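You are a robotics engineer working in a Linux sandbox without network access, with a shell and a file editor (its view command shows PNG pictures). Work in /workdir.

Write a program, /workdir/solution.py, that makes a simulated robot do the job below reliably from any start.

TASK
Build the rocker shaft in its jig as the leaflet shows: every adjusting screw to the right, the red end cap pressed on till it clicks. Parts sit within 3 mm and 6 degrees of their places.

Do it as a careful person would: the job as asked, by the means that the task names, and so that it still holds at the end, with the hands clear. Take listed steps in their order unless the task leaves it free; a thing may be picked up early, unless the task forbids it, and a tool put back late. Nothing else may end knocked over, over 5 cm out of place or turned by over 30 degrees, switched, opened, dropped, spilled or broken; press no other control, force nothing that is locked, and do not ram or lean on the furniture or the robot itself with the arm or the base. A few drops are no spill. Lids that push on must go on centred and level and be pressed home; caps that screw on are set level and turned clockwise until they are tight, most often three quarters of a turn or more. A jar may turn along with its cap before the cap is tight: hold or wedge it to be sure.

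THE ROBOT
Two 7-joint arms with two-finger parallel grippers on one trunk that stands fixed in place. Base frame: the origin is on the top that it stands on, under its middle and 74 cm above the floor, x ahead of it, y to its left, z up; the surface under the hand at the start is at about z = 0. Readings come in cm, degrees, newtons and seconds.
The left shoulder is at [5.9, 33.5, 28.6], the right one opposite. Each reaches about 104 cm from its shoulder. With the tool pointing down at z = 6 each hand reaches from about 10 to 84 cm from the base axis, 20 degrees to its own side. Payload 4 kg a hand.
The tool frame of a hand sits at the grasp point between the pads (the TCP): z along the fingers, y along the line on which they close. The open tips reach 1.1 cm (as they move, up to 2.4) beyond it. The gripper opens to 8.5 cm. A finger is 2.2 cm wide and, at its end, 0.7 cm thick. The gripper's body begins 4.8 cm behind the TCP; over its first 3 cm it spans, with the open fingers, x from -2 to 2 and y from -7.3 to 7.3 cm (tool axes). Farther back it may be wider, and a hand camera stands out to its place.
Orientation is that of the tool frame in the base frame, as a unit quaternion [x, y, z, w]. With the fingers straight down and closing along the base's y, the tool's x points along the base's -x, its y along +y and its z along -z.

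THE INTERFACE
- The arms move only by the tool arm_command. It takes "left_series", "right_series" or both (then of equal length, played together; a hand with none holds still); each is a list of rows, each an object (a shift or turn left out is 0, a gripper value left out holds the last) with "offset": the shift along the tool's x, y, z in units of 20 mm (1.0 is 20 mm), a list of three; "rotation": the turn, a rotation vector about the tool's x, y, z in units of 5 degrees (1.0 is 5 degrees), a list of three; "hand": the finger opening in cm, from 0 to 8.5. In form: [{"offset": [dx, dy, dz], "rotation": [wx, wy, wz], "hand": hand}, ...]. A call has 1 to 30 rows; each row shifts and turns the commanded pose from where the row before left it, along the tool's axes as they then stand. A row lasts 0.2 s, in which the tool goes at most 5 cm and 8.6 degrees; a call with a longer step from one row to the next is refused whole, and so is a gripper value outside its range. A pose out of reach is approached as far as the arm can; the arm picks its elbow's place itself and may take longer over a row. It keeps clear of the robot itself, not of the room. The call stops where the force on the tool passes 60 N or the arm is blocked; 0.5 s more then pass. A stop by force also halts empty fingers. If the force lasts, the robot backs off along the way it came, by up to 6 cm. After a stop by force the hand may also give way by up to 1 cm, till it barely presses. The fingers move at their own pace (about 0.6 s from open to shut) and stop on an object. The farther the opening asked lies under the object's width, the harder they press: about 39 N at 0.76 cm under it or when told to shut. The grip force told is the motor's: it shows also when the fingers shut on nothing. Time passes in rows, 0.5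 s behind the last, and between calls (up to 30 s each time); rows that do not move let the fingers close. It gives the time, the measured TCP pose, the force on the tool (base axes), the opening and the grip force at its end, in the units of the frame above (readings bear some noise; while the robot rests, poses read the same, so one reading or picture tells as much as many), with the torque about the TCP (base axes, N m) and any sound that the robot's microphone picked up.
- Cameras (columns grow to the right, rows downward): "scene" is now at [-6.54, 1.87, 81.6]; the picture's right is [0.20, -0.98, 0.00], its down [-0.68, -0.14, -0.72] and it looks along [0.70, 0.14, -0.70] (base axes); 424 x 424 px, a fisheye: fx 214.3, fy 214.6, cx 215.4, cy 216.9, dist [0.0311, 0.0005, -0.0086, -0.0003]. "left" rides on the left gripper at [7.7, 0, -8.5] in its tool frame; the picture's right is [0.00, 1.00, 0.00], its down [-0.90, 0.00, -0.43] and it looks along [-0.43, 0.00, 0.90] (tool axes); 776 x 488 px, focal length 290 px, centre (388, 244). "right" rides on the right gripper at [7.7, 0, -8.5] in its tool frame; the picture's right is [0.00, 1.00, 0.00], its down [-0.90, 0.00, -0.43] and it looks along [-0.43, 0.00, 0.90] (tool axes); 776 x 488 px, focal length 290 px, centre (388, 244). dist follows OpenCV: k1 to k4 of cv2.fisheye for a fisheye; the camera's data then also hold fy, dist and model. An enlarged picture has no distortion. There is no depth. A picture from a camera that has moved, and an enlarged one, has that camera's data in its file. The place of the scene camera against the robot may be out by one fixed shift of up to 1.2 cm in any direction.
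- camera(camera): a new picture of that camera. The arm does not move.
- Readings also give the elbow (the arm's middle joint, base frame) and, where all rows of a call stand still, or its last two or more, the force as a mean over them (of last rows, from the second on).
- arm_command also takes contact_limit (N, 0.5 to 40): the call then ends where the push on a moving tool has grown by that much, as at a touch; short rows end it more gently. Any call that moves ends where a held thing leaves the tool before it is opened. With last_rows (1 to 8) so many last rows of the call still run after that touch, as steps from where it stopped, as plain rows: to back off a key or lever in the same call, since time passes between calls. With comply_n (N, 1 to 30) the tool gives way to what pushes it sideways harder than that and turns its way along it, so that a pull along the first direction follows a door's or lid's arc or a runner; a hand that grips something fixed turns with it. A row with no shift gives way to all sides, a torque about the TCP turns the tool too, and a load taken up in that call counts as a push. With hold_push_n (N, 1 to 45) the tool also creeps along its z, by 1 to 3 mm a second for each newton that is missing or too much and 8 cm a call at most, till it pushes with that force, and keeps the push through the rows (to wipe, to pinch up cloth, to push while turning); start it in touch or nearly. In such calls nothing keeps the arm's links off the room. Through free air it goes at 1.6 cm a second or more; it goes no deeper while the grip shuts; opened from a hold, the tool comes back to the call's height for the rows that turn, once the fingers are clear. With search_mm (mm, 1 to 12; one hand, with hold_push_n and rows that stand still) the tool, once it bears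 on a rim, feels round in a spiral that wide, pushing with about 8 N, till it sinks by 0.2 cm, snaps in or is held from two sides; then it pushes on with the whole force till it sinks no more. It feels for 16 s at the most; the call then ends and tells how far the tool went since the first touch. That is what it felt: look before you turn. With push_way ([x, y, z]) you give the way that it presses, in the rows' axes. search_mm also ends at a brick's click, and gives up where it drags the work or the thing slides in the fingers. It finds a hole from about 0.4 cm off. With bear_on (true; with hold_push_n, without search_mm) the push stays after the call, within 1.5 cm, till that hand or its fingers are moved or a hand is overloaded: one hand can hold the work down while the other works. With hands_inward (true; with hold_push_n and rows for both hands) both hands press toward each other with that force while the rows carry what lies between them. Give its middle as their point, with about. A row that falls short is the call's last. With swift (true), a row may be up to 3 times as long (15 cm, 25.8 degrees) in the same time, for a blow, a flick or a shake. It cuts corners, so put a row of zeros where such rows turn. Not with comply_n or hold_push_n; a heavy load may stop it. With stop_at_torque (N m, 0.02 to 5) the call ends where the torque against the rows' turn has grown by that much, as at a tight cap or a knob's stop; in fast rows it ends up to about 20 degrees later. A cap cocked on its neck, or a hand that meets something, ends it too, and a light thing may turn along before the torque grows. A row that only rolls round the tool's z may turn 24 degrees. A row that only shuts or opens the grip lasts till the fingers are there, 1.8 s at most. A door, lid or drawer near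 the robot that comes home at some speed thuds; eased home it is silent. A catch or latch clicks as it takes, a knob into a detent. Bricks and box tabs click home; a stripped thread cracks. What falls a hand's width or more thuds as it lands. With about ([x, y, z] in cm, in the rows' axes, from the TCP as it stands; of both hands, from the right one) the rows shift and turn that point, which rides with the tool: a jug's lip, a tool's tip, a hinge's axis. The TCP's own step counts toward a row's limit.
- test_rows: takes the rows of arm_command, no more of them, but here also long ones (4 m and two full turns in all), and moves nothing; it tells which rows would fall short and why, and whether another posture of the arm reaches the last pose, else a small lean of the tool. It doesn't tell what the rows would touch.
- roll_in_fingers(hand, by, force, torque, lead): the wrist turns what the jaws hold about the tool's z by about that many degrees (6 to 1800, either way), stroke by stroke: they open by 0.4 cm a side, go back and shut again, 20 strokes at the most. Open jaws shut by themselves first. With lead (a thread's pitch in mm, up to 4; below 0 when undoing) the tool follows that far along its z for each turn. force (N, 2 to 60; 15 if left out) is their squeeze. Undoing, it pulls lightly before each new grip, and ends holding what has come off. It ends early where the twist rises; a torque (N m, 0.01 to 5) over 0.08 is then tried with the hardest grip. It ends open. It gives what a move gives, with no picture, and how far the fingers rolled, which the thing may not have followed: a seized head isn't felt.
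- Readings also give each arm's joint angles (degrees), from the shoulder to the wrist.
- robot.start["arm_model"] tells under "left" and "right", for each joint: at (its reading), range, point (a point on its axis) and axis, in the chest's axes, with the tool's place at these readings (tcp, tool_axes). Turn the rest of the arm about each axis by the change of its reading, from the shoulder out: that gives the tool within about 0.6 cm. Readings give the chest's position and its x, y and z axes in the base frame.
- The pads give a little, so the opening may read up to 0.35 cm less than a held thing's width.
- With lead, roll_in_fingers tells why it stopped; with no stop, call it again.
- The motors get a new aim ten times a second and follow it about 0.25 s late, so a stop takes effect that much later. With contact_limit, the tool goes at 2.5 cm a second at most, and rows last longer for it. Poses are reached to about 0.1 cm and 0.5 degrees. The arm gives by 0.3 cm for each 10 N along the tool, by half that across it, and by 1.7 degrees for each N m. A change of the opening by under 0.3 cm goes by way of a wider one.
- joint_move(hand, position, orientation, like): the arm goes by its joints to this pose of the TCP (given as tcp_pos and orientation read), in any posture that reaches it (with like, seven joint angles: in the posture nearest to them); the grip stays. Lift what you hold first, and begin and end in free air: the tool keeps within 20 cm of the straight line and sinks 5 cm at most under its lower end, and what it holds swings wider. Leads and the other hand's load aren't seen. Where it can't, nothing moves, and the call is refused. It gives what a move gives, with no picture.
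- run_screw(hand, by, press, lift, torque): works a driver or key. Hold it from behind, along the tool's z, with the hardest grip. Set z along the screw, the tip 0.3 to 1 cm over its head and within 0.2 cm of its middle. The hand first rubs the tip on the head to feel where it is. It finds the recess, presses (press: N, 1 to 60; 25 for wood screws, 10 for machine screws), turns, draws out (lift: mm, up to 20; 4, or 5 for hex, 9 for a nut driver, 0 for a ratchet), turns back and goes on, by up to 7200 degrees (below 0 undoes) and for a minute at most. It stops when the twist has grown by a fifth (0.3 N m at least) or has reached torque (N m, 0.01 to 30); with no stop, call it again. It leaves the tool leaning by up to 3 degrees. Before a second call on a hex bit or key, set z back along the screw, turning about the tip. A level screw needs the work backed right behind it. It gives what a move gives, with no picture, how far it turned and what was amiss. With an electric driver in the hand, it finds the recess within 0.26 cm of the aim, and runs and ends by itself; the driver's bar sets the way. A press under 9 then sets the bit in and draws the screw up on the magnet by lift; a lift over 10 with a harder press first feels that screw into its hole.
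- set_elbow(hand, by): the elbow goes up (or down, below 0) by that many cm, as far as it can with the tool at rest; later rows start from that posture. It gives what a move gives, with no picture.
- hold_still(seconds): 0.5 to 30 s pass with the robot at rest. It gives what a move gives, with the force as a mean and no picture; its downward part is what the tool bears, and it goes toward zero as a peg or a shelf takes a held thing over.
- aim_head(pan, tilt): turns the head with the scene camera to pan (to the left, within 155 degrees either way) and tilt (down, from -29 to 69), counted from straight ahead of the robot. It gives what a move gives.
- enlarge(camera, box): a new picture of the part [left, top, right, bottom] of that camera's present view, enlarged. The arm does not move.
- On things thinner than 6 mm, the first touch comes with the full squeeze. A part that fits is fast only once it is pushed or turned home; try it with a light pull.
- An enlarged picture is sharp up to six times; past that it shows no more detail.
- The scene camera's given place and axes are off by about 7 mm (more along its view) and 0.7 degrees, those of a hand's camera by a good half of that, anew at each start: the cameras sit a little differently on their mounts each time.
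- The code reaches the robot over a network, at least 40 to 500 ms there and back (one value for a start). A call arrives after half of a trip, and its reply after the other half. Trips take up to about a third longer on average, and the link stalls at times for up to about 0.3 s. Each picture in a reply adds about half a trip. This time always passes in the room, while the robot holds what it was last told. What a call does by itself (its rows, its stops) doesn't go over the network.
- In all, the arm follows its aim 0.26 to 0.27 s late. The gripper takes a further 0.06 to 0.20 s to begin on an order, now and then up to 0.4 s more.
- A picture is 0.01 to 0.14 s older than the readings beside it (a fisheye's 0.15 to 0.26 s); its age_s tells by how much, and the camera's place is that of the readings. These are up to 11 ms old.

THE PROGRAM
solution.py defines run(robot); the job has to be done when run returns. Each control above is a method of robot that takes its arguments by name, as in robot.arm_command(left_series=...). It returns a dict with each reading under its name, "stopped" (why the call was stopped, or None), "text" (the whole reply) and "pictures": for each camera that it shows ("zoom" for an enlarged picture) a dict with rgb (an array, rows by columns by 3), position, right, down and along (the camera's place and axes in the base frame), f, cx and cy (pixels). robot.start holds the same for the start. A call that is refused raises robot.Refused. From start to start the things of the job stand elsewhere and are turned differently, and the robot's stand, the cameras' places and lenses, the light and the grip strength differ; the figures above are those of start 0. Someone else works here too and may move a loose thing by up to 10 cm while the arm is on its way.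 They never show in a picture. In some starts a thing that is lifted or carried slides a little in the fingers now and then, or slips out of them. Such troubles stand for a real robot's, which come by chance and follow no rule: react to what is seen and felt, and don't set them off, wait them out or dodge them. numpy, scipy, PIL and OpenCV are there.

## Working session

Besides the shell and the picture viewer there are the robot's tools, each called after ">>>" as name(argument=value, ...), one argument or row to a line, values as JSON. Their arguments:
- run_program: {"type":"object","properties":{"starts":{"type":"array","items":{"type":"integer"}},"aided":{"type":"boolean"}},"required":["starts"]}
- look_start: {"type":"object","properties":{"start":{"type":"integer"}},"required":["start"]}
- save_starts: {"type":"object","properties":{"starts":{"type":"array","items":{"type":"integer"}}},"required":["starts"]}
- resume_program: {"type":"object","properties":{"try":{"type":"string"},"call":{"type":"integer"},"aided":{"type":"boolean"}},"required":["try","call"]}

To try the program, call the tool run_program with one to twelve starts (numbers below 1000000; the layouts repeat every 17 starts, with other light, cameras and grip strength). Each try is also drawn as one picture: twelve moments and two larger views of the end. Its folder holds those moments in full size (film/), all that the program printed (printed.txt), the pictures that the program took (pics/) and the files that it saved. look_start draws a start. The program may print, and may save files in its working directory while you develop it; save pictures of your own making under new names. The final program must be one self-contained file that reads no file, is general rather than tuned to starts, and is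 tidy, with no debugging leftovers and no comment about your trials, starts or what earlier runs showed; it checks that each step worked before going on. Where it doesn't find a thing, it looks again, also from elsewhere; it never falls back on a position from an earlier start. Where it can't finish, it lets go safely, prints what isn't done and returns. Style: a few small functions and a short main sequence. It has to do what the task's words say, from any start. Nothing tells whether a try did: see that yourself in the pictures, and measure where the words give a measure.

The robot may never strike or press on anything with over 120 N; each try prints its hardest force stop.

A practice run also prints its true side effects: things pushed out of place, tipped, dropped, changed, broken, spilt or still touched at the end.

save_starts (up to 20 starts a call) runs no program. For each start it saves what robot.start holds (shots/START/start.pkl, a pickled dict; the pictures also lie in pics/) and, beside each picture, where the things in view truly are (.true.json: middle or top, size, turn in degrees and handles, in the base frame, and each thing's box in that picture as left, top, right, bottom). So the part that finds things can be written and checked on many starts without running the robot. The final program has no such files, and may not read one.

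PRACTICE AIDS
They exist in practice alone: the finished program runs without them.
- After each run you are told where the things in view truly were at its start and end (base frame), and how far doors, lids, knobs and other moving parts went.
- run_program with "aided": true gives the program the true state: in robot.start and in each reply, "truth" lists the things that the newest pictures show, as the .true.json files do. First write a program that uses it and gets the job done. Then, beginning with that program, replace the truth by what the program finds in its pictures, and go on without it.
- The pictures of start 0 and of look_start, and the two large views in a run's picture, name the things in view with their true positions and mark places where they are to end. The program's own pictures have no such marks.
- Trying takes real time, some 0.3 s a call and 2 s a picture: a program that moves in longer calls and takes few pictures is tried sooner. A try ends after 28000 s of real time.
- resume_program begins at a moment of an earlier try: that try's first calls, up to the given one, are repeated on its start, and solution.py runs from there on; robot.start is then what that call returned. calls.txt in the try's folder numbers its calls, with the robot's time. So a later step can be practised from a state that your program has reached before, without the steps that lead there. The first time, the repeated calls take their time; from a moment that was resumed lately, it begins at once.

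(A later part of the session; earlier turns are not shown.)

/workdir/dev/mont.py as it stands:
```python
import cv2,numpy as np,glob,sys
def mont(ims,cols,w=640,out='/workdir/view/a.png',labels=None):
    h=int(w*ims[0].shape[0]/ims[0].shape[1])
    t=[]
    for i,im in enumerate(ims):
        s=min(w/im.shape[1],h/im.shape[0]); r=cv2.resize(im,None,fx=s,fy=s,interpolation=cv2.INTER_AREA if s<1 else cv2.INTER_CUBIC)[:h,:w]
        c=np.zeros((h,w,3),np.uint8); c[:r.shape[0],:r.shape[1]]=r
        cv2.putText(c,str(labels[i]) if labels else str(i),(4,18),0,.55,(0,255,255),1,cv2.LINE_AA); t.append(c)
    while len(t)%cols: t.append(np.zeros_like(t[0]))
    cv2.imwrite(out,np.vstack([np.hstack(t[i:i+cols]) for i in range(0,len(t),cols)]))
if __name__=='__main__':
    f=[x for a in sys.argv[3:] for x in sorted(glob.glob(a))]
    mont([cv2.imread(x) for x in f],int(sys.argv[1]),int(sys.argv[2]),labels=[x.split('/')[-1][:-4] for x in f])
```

View /workdir/view/a.png

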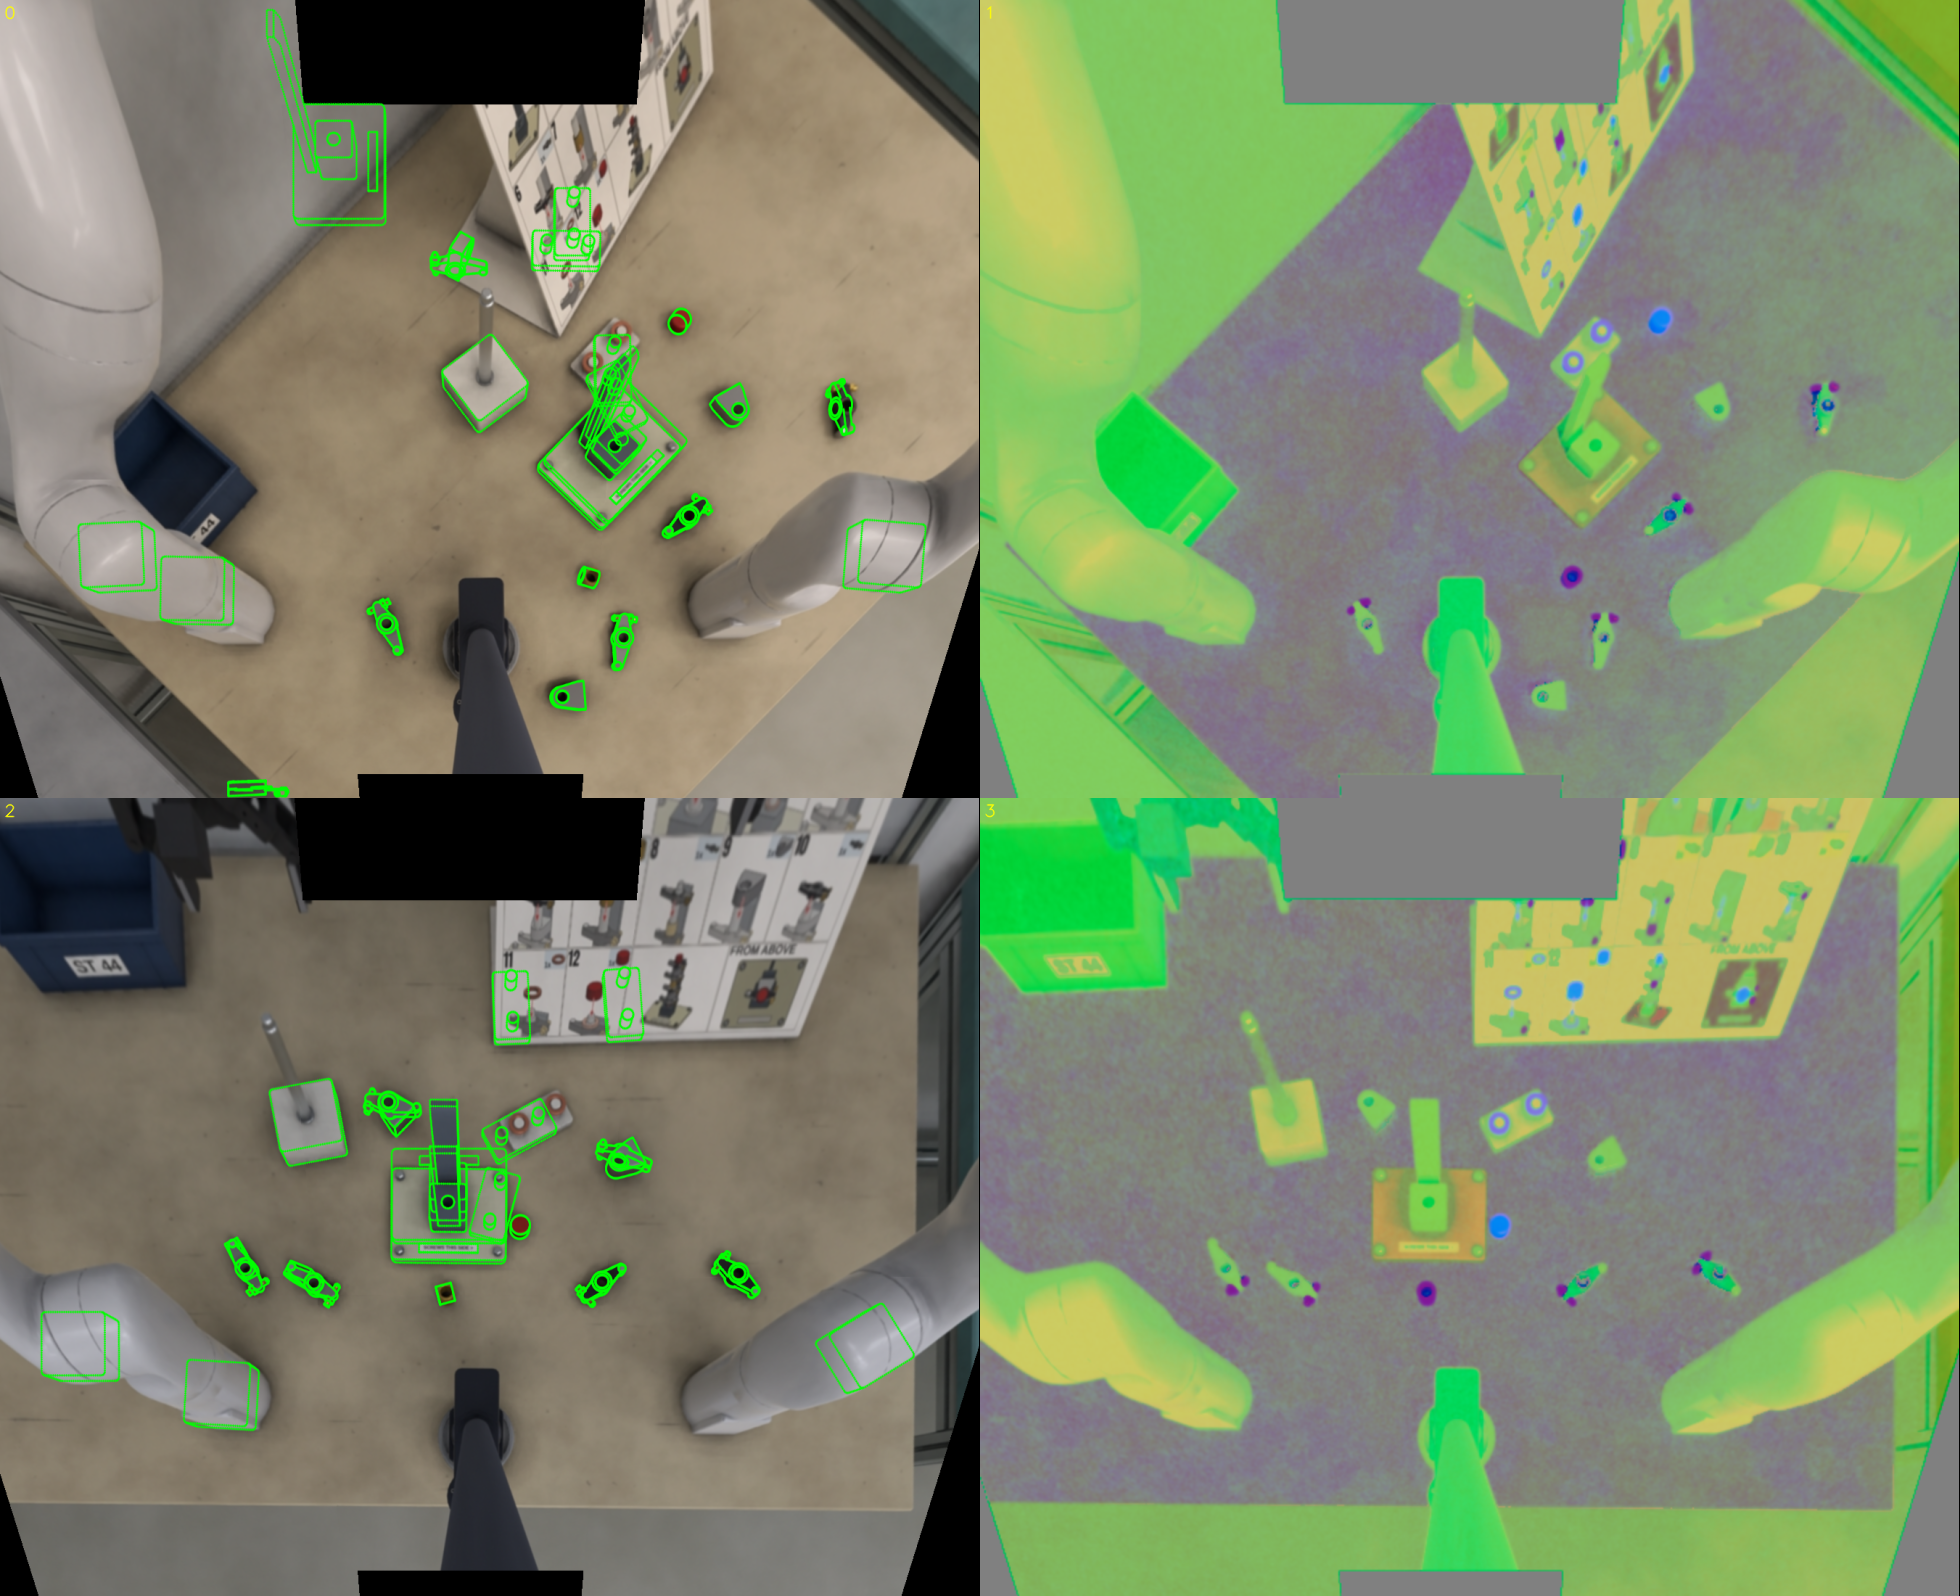

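```bash
cd /workdir; ls; ls src dev; wc -l src/*.py dev/*.py; cat src/a_shapes.py
```

```text
dev
pics
runs
shots
solution.py
src
start0
view
dev:
ba.py
c0left.pkl
cal0.pkl
cal1.pkl
dims.py
k1.py
mont.py
t.py
t1.py
t2.py
t3.py
t4.py
t5.py
t6.py
v1.py
v2.py
v3.py
v4.py
v5.py
v6.py
vis.py
x1.py
x2.py
x3.py
x4.py
x5.py
x6.py
x7.py
xkin.py
xlib.py

src:
a_shapes.py
b_see.py
c_find.py
  184 src/a_shapes.py
  105 src/b_see.py
  114 src/c_find.py
   34 dev/ba.py
   39 dev/dims.py
   10 dev/k1.py
   13 dev/mont.py
   14 dev/t.py
   11 dev/t1.py
   13 dev/t2.py
   13 dev/t3.py
   29 dev/t4.py
   25 dev/t5.py
   20 dev/t6.py
    6 dev/v1.py
   15 dev/v2.py
   24 dev/v3.py
    4 dev/v4.py
   10 dev/v5.py
   11 dev/v6.py
   26 dev/vis.py
   21 dev/x1.py
   28 dev/x2.py
   43 dev/x3.py
   22 dev/x4.py
   11 dev/x5.py
   52 dev/x6.py
   36 dev/x7.py
   39 dev/xkin.py
   54 dev/xlib.py
 1026 total
"""Builds the rocker shaft in its jig. Lengths are in cm, angles in degrees, poses are 4 x 4 matrices."""
from dataclasses import dataclass, replace
from functools import cached_property
from itertools import product

import cv2
import numpy as np
from numpy.linalg import inv, norm
from scipy.spatial import ConvexHull
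from scipy.spatial.transform import Rotation


# ---------------------------------------------------------------- poses and solids

def shift(x=0.0, y=0.0, z=0.0):
    pose = np.eye(4)
    pose[:3, 3] = x, y, z
    return pose


def twist(step):
    """The pose for three shifts and a rotation vector."""
    pose = shift(*step[:3])
    pose[:3, :3] = cv2.Rodrigues(np.radians(np.array(step[3:], float)))[0]
    return pose


def turn(x=0.0, y=0.0, z=0.0):
    return twist([0, 0, 0, x, y, z])


def apply(pose, points):
    return np.asarray(points) @ pose[..., :3, :3].swapaxes(-1, -2) + (pose[:3, 3] if pose.ndim == 2 else pose[:, None, :3, 3])


def unit(vector):
    return vector / np.maximum(norm(vector, axis=-1, keepdims=True), 1e-9)


def heading(vector):
    return np.degrees(np.arctan2(vector[1], vector[0]))


def angle(a, b):
    return np.degrees(np.arccos(np.clip(np.dot(unit(a), unit(b)), -1, 1)))


def box(xs, ys, zs):
    return np.array(list(product(xs, ys, zs)), float)


def drum(radius, zs, x=0.0, y=0.0, sides=32):
    around = np.arange(sides) * 2 * np.pi / sides
    return np.array([(x + radius * np.cos(a), y + radius * np.sin(a), z) for z in zs for a in around])


def slab(width, depth, zs, corner):
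    """A plate with rounded corners."""
    return np.vstack([drum(corner, zs, x * (width / 2 - corner), y * (depth / 2 - corner), 16)
                      for x in (-1, 1) for y in (-1, 1)])


def rod(a, b, radius):
    a, b = np.asarray(a, float), np.asarray(b, float)
    ring = Rotation.align_vectors([b - a], [[0, 0, 1]])[0].apply(drum(radius, [0], sides=12))
    return np.vstack([a + ring, b + ring])


class Solid:
    """A union of convex pieces, each given as its colour and its corners."""

    def __init__(self, *pieces, step=0.12):
        self.colours = [colour for colour, _ in pieces]
        self.hulls = [ConvexHull(corners) for _, corners in pieces]
        self.corners = [hull.points[hull.vertices] for hull in self.hulls]
        self.planes = [np.unique(hull.equations.round(5), axis=0) for hull in self.hulls]
        self.points = np.vstack(self.corners)
        self.step = step

    @cached_property
    def edges(self):
        """Points along the edges, each with its direction, its two faces' normals and the length it stands for."""
        rows = []
        for index, hull in enumerate(self.hulls):
            others = [planes for i, planes in enumerate(self.planes) if i != index]
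            for i, k in product(range(len(hull.simplices)), range(3)):
                j = hull.neighbors[i, k]
                normals = hull.equations[[i, j], :3]
                if j > i and normals[0] @ normals[1] < 0.99999:
                    a, b = hull.points[np.delete(hull.simplices[i], k)]
                    count = int(np.ceil(norm(b - a) / self.step))
                    for point in a + (b - a) * (np.arange(count)[:, None] + 0.5) / count:
                        if all((planes[:, :3] @ point + planes[:, 3]).max() > -1e-3 for planes in others):
                            rows.append([*point, *unit(b - a), *normals.ravel(), norm(b - a) / count])
        return np.array(rows)

    def hides(self, eye, points):
        """Which points lie behind this solid, seen from the eye."""
        hidden = np.zeros(len(points), bool)
        for planes in self.planes:
            near = points @ planes[:, :3].T + planes[:, 3] + 0.004
            rate = planes[:, :3] @ eye + planes[:, 3] + 0.004 - near
            cross = -near / np.where(np.abs(rate) < 1e-9, 1e-9, rate)
            hidden |= np.where(rate < 0, cross, 0).max(1).clip(0) < np.where(rate >= 0, cross, 1).min(1).clip(None, 1)
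        return hidden

    def distance(self, points, reach):
        """How far the points are from this solid at least; those beyond reach may read as infinite."""
        gap = np.full(len(points), np.inf)
        near = np.flatnonzero(((points > self.points.min(0) - reach) & (points < self.points.max(0) + reach)).all(1))
        if len(near):
            gap[near] = np.min([(points[near] @ planes[:, :3].T + planes[:, 3]).max(1) for planes in self.planes], axis=0)
        return gap


# ---------------------------------------------------------------- the things of the job
# A part's origin is the middle of its bore, with z along it; x and y lie as in the jig when it is built in.
# The jig's origin is under its socket; x points to the screws' side and y to the guide bar.

def bore(*zs, radius=0.83):
    return [("hole", drum(radius, (z - 0.002, z + 0.002))) for z in zs]


def tube(colour, radius, half):
    return Solid((colour, drum(radius, (-half, half))), *bore(-half, half))


def rocker(colour, reach, hole):
    arm, along_y = (-0.42, 0.42), turn(x=-90)
    return Solid((colour, drum(1.3, (-0.7, 0.7))),
                 (colour, np.vstack([drum(1.2, arm), drum(0.6, arm, 2.7)])),
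                 (colour, np.vstack([drum(1.2, arm), drum(0.45, arm, -reach, 0.2)])),
                 ("steel", drum(0.49, (-0.53, 0.53), -reach, 0.46)),
                 ("brass", apply(along_y, np.vstack([drum(0.34, (-1.7, 1.35), 2.7, sides=16), drum(0.18, (1.55,), 2.7, sides=16)]))),
                 ("brass", apply(along_y, drum(0.62, (-1.1, -0.6), 2.7, sides=6))),
                 *bore(-0.7, 0.7, radius=hole))


@dataclass(eq=False)
class Kind:
    name: str
    solid: Solid
    rests: list  # the poses in which it can lie, the upright one first
    height: float = 0.0
    grips: tuple = ()  # each is a point, the direction in which the fingers close and the width there
    round: bool = False
    reversible: bool = False


def radial(width, *zs):
    return [((0, 0, z), turn(z=yaw)[:3, 0], width) for z in zs for yaw in range(0, 180, 15)]


def rocker_kind(name, *shape):
    rests = [shift(z=0.8), shift(z=0.8) @ turn(x=180), shift(z=1.3) @ turn(x=90), shift(z=1.3) @ turn(x=-90)]
    return Kind(name, rocker(*shape), rests, 1.6, [((0, 0, 0), (0, 1, 0), 2.55), ((0, 0, 0), (0, 0, 1), 1.6)])


SHAFT = Kind("shaft", Solid(("steel", drum(0.8, (-8.5, 7.58))), ("steel", drum(1.19, (-6.1, -5.78))),
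                            ("steel", drum(0.6, (7.4, 8.47))), step=0.25),
             [shift(z=9.1), shift(z=1.1) @ turn(x=-91.7)], 17.2, radial(1.6, 4.6, 2.0), round=True)
WASHER = Kind("washer", tube("copper", 1.39, 0.16), [shift(z=0.2)], 0.4, radial(2.78, 0), round=True, reversible=True)
SPACER = Kind("spacer", tube("brass", 1.15, 1.04), [shift(z=1.1), shift(z=1.15) @ turn(x=90)], 2.2, radial(2.28, 0),
              round=True, reversible=True)
CAP = Kind("end cap", Solid(("red", drum(1.3, (-0.6, 0.6))), *bore(-0.6, radius=0.68)),
           [shift(z=0.7), shift(z=0.7) @ turn(x=180), shift(z=1.3) @ turn(x=90)], 1.4, radial(2.56, 0), round=True)
INLET = rocker_kind("inlet rocker", "steel", 3.8, 0.83)
EXHAUST = rocker_kind("exhaust rocker", "black", 3.3, 0.9)
PEDESTAL = Kind("pedestal", Solid(("steel", np.vstack([drum(1.38, (-0.88, 0.88)), box((-1.9, 1.9), (2.2, 3.0), (-0.88, 0.88))])),
                                  *bore(-0.88, 0.88)),
                [shift(z=1.0), shift(z=3.0) @ turn(x=-90), shift(z=1.4) @ turn(y=90) @ turn(z=12.5)], 2.0,
                [((0, 2.3, 0), (1, 0, 0), 3.8), ((0, 0.8, 0), (0, 1, 0), 4.4), ((0, 1.2, 0), (0, 0, 1), 2.0)], reversible=True)
ORDER = [SHAFT, WASHER, INLET, PEDESTAL, EXHAUST, SPACER, INLET, PEDESTAL, EXHAUST, WASHER, CAP]

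JIG = Kind("jig", Solid(("plate", slab(15.6, 12.4, (0, 0.98), 0.6)), ("blue", slab(4.8, 4.8, (0.98, 3.94), 0.4)),
                        ("blue", np.vstack([box((-1.48, 1.48), (3.07, 4.3), (0.98, 15.5)), box((-1.48, 1.48), (3.57, 4.3), (16.2,))])),
                        ("white", box((-4, 4), (-5.2, -4.0), (0.98, 0.99))), *bore(3.94), step=0.25), [np.eye(4)])
SHAFT_HOLDER = Kind("shaft holder", Solid(("white", slab(8.4, 8.4, (0, 3.0), 0.5)), step=0.3), [np.eye(4)])
WASHER_HOLDER = Kind("washer holder", Solid(("white", slab(9.2, 4.8, (0, 0.8), 0.4)), ("white", drum(0.75, (0.8, 2.1), 2.8)),
                                            ("white", drum(0.75, (0.8, 2.1), -2.8)), step=0.3), [np.eye(4)])
LEAFLET = Kind("leaflet", Solid(("white", np.vstack([box((-21, 21), (0, 19.3), (0,)), box((-21, 21), (9.6,), (26.5,))])), step=0.6),
               [np.eye(4)])
LEAFLET_FOOT = Kind("leaflet", Solid(("white", np.vstack([box((-21, 21), (0,), (0,)), box((-21, 21), (2.2, 2.4), (6,))])), step=0.6),
                    [np.eye(4)])
```

```bash
cd /workdir; cat src/b_see.py src/c_find.py; cat dev/t.py dev/t6.py
```

```text
# ---------------------------------------------------------------- pictures

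@dataclass
class View:
    """A pinhole picture and the pose of its camera."""
    rgb: np.ndarray
    pose: np.ndarray
    focal: float
    centre: tuple

    @classmethod
    def of(cls, picture):
        pose = shift(*picture["position"])
        pose[:3, :3] = Rotation.from_matrix(np.array([picture[k] for k in ("right", "down", "along")]).T).as_matrix()
        rgb = cv2.GaussianBlur(picture["rgb"].astype(np.float32), (0, 0), 0.8)
        return cls(rgb, pose, picture["f"], (picture["cx"], picture["cy"]))

    def on(self, mount):
        return replace(self, pose=self.pose @ mount)

    def project(self, points):
        seen = apply(inv(self.pose), points)
        return seen[..., :2] / np.maximum(seen[..., 2:], 1e-3) * self.focal + self.centre

    def inside(self, pixels, border=2):
        return ((pixels > border) & (pixels < np.array(self.rgb.shape[1::-1]) - 1 - border)).all(-1)


def outline(view, solid, pose, screens):
    """The edge points of a solid that show in the view: place in the solid, weight, pixel, normal, pixels per cm."""
    edges = solid.edges
    eye = apply(inv(pose), view.pose[:3, 3])
    facing = np.einsum("nfk,nk->nf", edges[:, 6:12].reshape(-1, 2, 3), eye - edges[:, :3]) > 0
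    sharp = np.einsum("nk,nk->n", edges[:, 6:9], edges[:, 9:12]) < 0.8
    edges = edges[(facing[:, 0] != facing[:, 1]) | (facing.all(1) & sharp)]
    points = apply(pose, edges[:, :3])
    shown = view.inside(view.project(points))
    for screen, place in [(solid, pose), *screens]:
        shown &= ~screen.hides(apply(inv(place), view.pose[:3, 3]), apply(inv(place), points))
    edges, points = edges[shown], points[shown]
    pixels = view.project(points)
    along = (view.project(apply(pose, edges[:, :3] + 0.01 * edges[:, 3:6])) - pixels) / 0.01
    scale = view.focal / apply(inv(view.pose), points)[:, 2]
    return edges[:, :3], edges[:, 12] * norm(along, axis=1) / scale, pixels, unit(along)[:, ::-1] * [1, -1], scale


def edge_offsets(view, pixels, normals, spread):
    """Across each edge point: the offset in pixels of the likeliest step in the picture, and how clear it is."""
    steps = np.linspace(-2.5, 2.5, 41)
    spread = np.maximum(spread, 1.2)[:, None]
    along = normals[:, None, ::-1] * [1, -1]
    where = (pixels[:, None] + (steps * spread)[..., None] * normals[:, None]).astype(np.float32)
    half = np.maximum(1.0, spread / 8)[..., None] * normals[:, None]

    def colour(offset):
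        return sum(cv2.remap(view.rgb, (where + offset + k * along).astype(np.float32), None, cv2.INTER_LINEAR,
                             borderMode=cv2.BORDER_REPLICATE) for k in (-1.5, 0, 1.5)) / 3

    ahead, behind = colour(half), colour(-half)
    step = norm(ahead - behind, axis=-1)
    contrast = step / ((ahead + behind).mean(-1) / 2 + 25)
    peak = (step >= np.roll(step, 1, 1)) & (step >= np.roll(step, -1, 1))
    merit = peak * contrast / (contrast + 0.12) * np.exp(-steps ** 2 / 2)
    best = merit[:, 1:-1].argmax(1) + 1
    row = np.arange(len(best))
    before, at, after = (step[row, best + k] for k in (-1, 0, 1))
    fine = np.clip((after - before) / (2 * np.maximum(2 * at - before - after, 1e-6)), -0.5, 0.5)
    return (steps[best] + fine * (steps[1] - steps[0])) * spread[:, 0], merit[row, best]


def fit(views, solid, pose, freedom, screens=(), camera_freedom=(0,) * 6, spreads=(0.25, 0.15, 0.1, 0.06, 0.04, 0.03)):
    """Moves the solid, and if allowed the camera on its mount, till its edges lie on those in the views.

    A freedom gives the likely size of each of the three shifts and three turns. Returns the pose, the camera's
    correction and a score from 0 to 1 for how well the edges were met."""
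    sizes = np.array([*freedom, *camera_freedom], float)
    free = np.eye(12)[sizes > 0] * sizes
    guess, score = np.zeros(len(free)), 0.0

    def placed(values):
        step = values @ free
        return pose @ twist(step[:6]), twist(step[6:])

    for spread in np.repeat(spreads, 2):
        slopes, misses, merits, lengths = [np.eye(len(free))], [-guess], [], []
        place, mount = placed(guess)
        nudged = [placed(guess + 1e-3 * axis) for axis in np.eye(len(free))]
        for view in views:
            points, length, pixels, normals, scale = outline(view.on(mount), solid, place, screens)
            if len(points) < 10:
                continue
            offset, merit = edge_offsets(view, pixels, normals, spread * scale)
            weight = np.sqrt(merit * length / 0.3) / (spread * scale + 0.5)
            moved = [((view.on(m).project(apply(p, points)) - pixels) * normals).sum(1) / 1e-3 for p, m in nudged]
            slopes.append(np.reshape(moved, (len(free), len(points))).T * weight[:, None])
            misses.append(offset * weight)
            merits.append(merit)
            lengths.append(length)
        if not merits:
            return pose, np.eye(4), 0.0
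        guess = guess + np.linalg.lstsq(np.vstack(slopes), np.concatenate(misses), rcond=None)[0]
        score = np.average(np.concatenate(merits), weights=np.concatenate(lengths))
    return *placed(guess), score


# ---------------------------------------------------------------- finding things on the bench

PIXELS_PER_CM = 5
COLOURS = {"steel": (-0.3, 0.55, 0), "white": (-0.3, 0.55, 0.45), "black": (-0.1, 0.45, -0.85), "hole": (0, 0, -0.6),
           "brass": (0.25, -0.8, -0.1), "copper": (0.8, -0.1, 0), "red": (0.9, 0, -0.8), "plate": (-0.42, 0.22, 0.2),
           "blue": (-0.42, 0.68, -0.05), "navy": (-0.55, 0.65, -0.9)}


@dataclass(eq=False)
class Thing:
    kind: Kind
    pose: np.ndarray
    score: float = 1.0

    @property
    def place(self):
        return self.pose[:3, 3]

    @property
    def upright(self):
        return self.pose[2, 2] > 0.97


class Plan:
    """Views taken from one spot, redrawn as seen straight down, with each colour measured against the bench's."""

    def __init__(self, views, low, high):
        eye = views[0].pose[:3, 3]
        camera = shift(*eye) @ turn(x=180)
        scale = 2 * PIXELS_PER_CM
        self.low, self.high = np.array(low, float), np.array(high, float)
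        ys, xs = np.mgrid[high[1]:low[1]:-1 / scale, low[0]:high[0]:1 / scale]
        rgb = np.zeros((*xs.shape, 3), np.float32)
        for view in views:
            pixels = view.project(np.dstack([xs, ys, 0 * xs])).astype(np.float32)
            seen = view.inside(pixels)
            rgb[seen] = cv2.remap(view.rgb, pixels, None, cv2.INTER_LINEAR)[seen]
        self.view = View(rgb, camera, scale * eye[2], ((eye[0] - low[0]) * scale, (high[1] - eye[1]) * scale))
        self.features = self.colour_features(cv2.pyrDown(rgb))

    @staticmethod
    def colour_features(rgb):
        """Per pixel: redness, blueness, lightness and their energy, all zero on the bench and in its shadows."""
        logs = np.log(rgb + 6)
        tint = np.dstack([logs[..., 0] - logs[..., 1], logs[..., 2] - logs[..., 1]])
        seen = rgb.sum(-1) > 0
        warmth = tint[..., 0] - tint[..., 1]
        bench = seen & (warmth > np.percentile(warmth[seen], 50))
        for _ in range(4):
            bench = seen & (norm(tint - np.median(tint[bench], 0), axis=-1) < 0.05)
        tint -= np.median(tint[bench], 0)
        light = logs[..., 1] - np.median(logs[..., 1][bench])
        tint /= norm(tint, axis=-1, keepdims=True) + 0.11
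        light = np.interp(light, (-1.2, -0.6, 0.05, 0.3), (-1, 0, 0, 0.6)) * (norm(tint, axis=-1) > 0.3)
        features = np.dstack([tint, light]) * seen[..., None]
        return np.dstack([features, (features ** 2).sum(-1)]).astype(np.float32)

    def pixel(self, points):
        return self.view.project(points) / 2

    def point(self, pixels, z=0.0):
        rays = np.append((2 * np.asarray(pixels) - self.view.centre) / self.view.focal, np.ones((len(pixels), 1)), axis=1)
        return apply(self.view.pose, rays * (self.view.pose[2, 3] - z))

    def likeness(self, colour):
        return np.exp(-((self.features[..., :3] - COLOURS[colour]) ** 2).sum(-1) / 0.2).astype(np.float32)

    def spots(self, colour, size, most):
        """The pixels at which a patch of this colour and about this size stands out."""
        like = self.likeness(colour)
        peak = cv2.GaussianBlur(like, (0, 0), size) - 0.8 * cv2.GaussianBlur(like, (0, 0), 3 * size)
        rows, columns = np.nonzero((peak == cv2.dilate(peak, np.ones((15, 15)))) & (peak > 0.08))
        return np.c_[columns, rows][np.argsort(-peak[rows, columns])[:most]]

    def match(self, solid, pose, reach):
        """Slides a drawing of the solid by up to reach: how well it matches at best, and its pose there."""
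        origin = np.floor(self.pixel(apply(pose, solid.points)).min(0)).astype(int) - 4
        outlines = [self.pixel(apply(pose, corners)) - origin for corners in solid.corners]
        drawing = np.zeros((*(np.vstack(outlines).max(0).astype(int)[::-1] + 5), 4), np.float32)
        eye = apply(inv(pose), self.view.pose[:3, 3])
        for colour, corners, pixels in zip(solid.colours, solid.corners, outlines):
            if colour != "hole" or corners[0, 2] * (eye[2] - corners[0, 2]) > 0:
                cv2.fillConvexPoly(drawing, cv2.convexHull((pixels * 16).astype(np.int32)), (*COLOURS[colour], 1), shift=4)
        energy = (drawing[..., :3] ** 2).sum()
        drawing[..., 3] = -(drawing[..., 3] + cv2.dilate(drawing[..., 3], np.ones((7, 7)))) / 2
        drawing[..., :3] *= 2
        margin = int(reach * PIXELS_PER_CM)
        window = cv2.warpAffine(self.features, np.float32([[1, 0, margin - origin[0]], [0, 1, margin - origin[1]]]),
                                tuple(np.array(drawing.shape[1::-1]) + 2 * margin), flags=cv2.INTER_NEAREST)
        _, best, _, at = cv2.minMaxLoc(cv2.matchTemplate(window, drawing, cv2.TM_CCORR))
        here, there = self.point([origin, origin + at - margin], pose[2, 3])
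        return best / energy, shift(*(there - here)) @ pose

    def candidates(self, kind, spot, rests, reach=2.5, yaws=range(0, 360, 15)):
        """The best match of the kind near a spot, for each way in which it can lie."""
        found = []
        for rest in rests:
            middle = apply(rest, kind.solid.points.mean(0))
            x, y, _ = self.point([spot], middle[2])[0]
            poses = [shift(x, y) @ turn(z=yaw) @ shift(*-middle[:2]) @ rest
                     for yaw in ([0] if kind.round and abs(rest[2, 2]) > 0.9 else yaws)]
            score, pose = max((self.match(kind.solid, pose, reach) for pose in poses), key=lambda found: found[0])
            found.append(Thing(kind, pose, score))
        return found


def settled(thing, views, screens=()):
    """The thing with its edges fitted to the views. Only what lies askew may lean or rise in the fit."""
    level = abs(thing.pose[2, 2]) > 0.999
    freedom = (0.5, 0.5, 0, 0, 0, 0 if thing.kind.round else 8) if level else (0.3, 0.3, 0.3, 6, 6, 6)
    pose, _, score = fit(views, thing.kind.solid, thing.pose, freedom, screens)
    return Thing(thing.kind, pose, score)
import sys,glob,pickle,time
sys.path.insert(0,'/workdir/dev')
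from mont import mont
for _f in sorted(glob.glob('/workdir/src/*.py')): exec(compile(open(_f).read(),_f,'exec'))
np.set_printoptions(precision=3,suppress=True,linewidth=170)
def draw(view,items,screens=(),k=1,im=None,col=(0,255,0)):
    if im is None: im=cv2.resize(view.rgb.astype(np.uint8)[...,::-1],None,fx=k,fy=k,interpolation=cv2.INTER_CUBIC)
    for s,p in items:
        for u in outline(view,s,p,screens)[2]: cv2.circle(im,tuple((((u+.5)*k-.5)*16).round().astype(int)),14,col,-1,cv2.LINE_AA,4)
    return im
def crop(view,im,s,p,k,pad=15):
    u=view.project(apply(p,s.points))*k; lo=np.maximum(u.min(0)-pad,0).astype(int); hi=(u.max(0)+pad).astype(int)
    return im[lo[1]:hi[1],lo[0]:hi[0]]
def desc(p): return np.r_[p[:3,3],heading(p[:3,0]),angle(p[:3,2],np.array([0,0,1.]))]
from t import *
NAMES={'rocker shaft':SHAFT,'thrust washer':WASHER,'inlet rocker':INLET,'exhaust rocker':EXHAUST,'rocker pedestal':PEDESTAL,'spacer tube':SPACER,'end cap':CAP,'shaft holder':SHAFT_HOLDER,'washer holder':WASHER_HOLDER,'leaflet':LEAFLET}
def survey_of(s):
    D=pickle.load(open(glob.glob(f'/workdir/runs/*_start{s}/x5.pkl')[0],'rb'))
    return Plan([View.of(p) for p in D[1:7]],(-20,-70),(90,65)),D[-1]
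if __name__=='__main__':
  ims=[]
  for s in sys.argv[1:]:
    t=time.time(); P,T=survey_of(s); print(s,time.time()-t)
    im=P.view.rgb[...,::-1].astype(np.uint8).copy()
    for kind,col,size,n,rests,reach in [(JIG,'blue',8,3,None,8),(SHAFT_HOLDER,'white',14,6,None,4),(WASHER_HOLDER,'copper',4,6,None,4),(WASHER,'copper',4,6,[shift(z=1.8)],2),(SPACER,'brass',4,6,None,2),(CAP,'red',4,6,None,2),(EXHAUST,'black',4,8,None,2.5),(INLET,'steel',4,14,None,2.5),(PEDESTAL,'steel',4,14,None,2.5)]:
        t=time.time(); F=[]
        for sp in P.spots(col,size,n):
            c=P.candidates(kind,sp,rests or kind.rests,reach); b=max(c,key=lambda x:x.score); F.append((b,[round(x.score,2) for x in c]))
        F.sort(key=lambda x:-x[0].score); print(kind.name,round(time.time()-t,1),'s',[(x['centre'],x['yaw']) for x in T if NAMES[x['name']]==kind])
        for b,c in F[:4]:
            e=settled(b,[P.view]); print('    ',desc(e.pose).round(1),c,round(e.score,2))
            if b.score>.3: draw(P.view,[(kind.solid,e.pose)],im=im)
    ims.append(np.rot90(im).copy()); ims.append(np.rot90(cv2.resize(np.clip(128+P.features[...,:3]*127,0,255).astype(np.uint8),im.shape[1::-1])).copy())
  mont(ims,2,980)
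```

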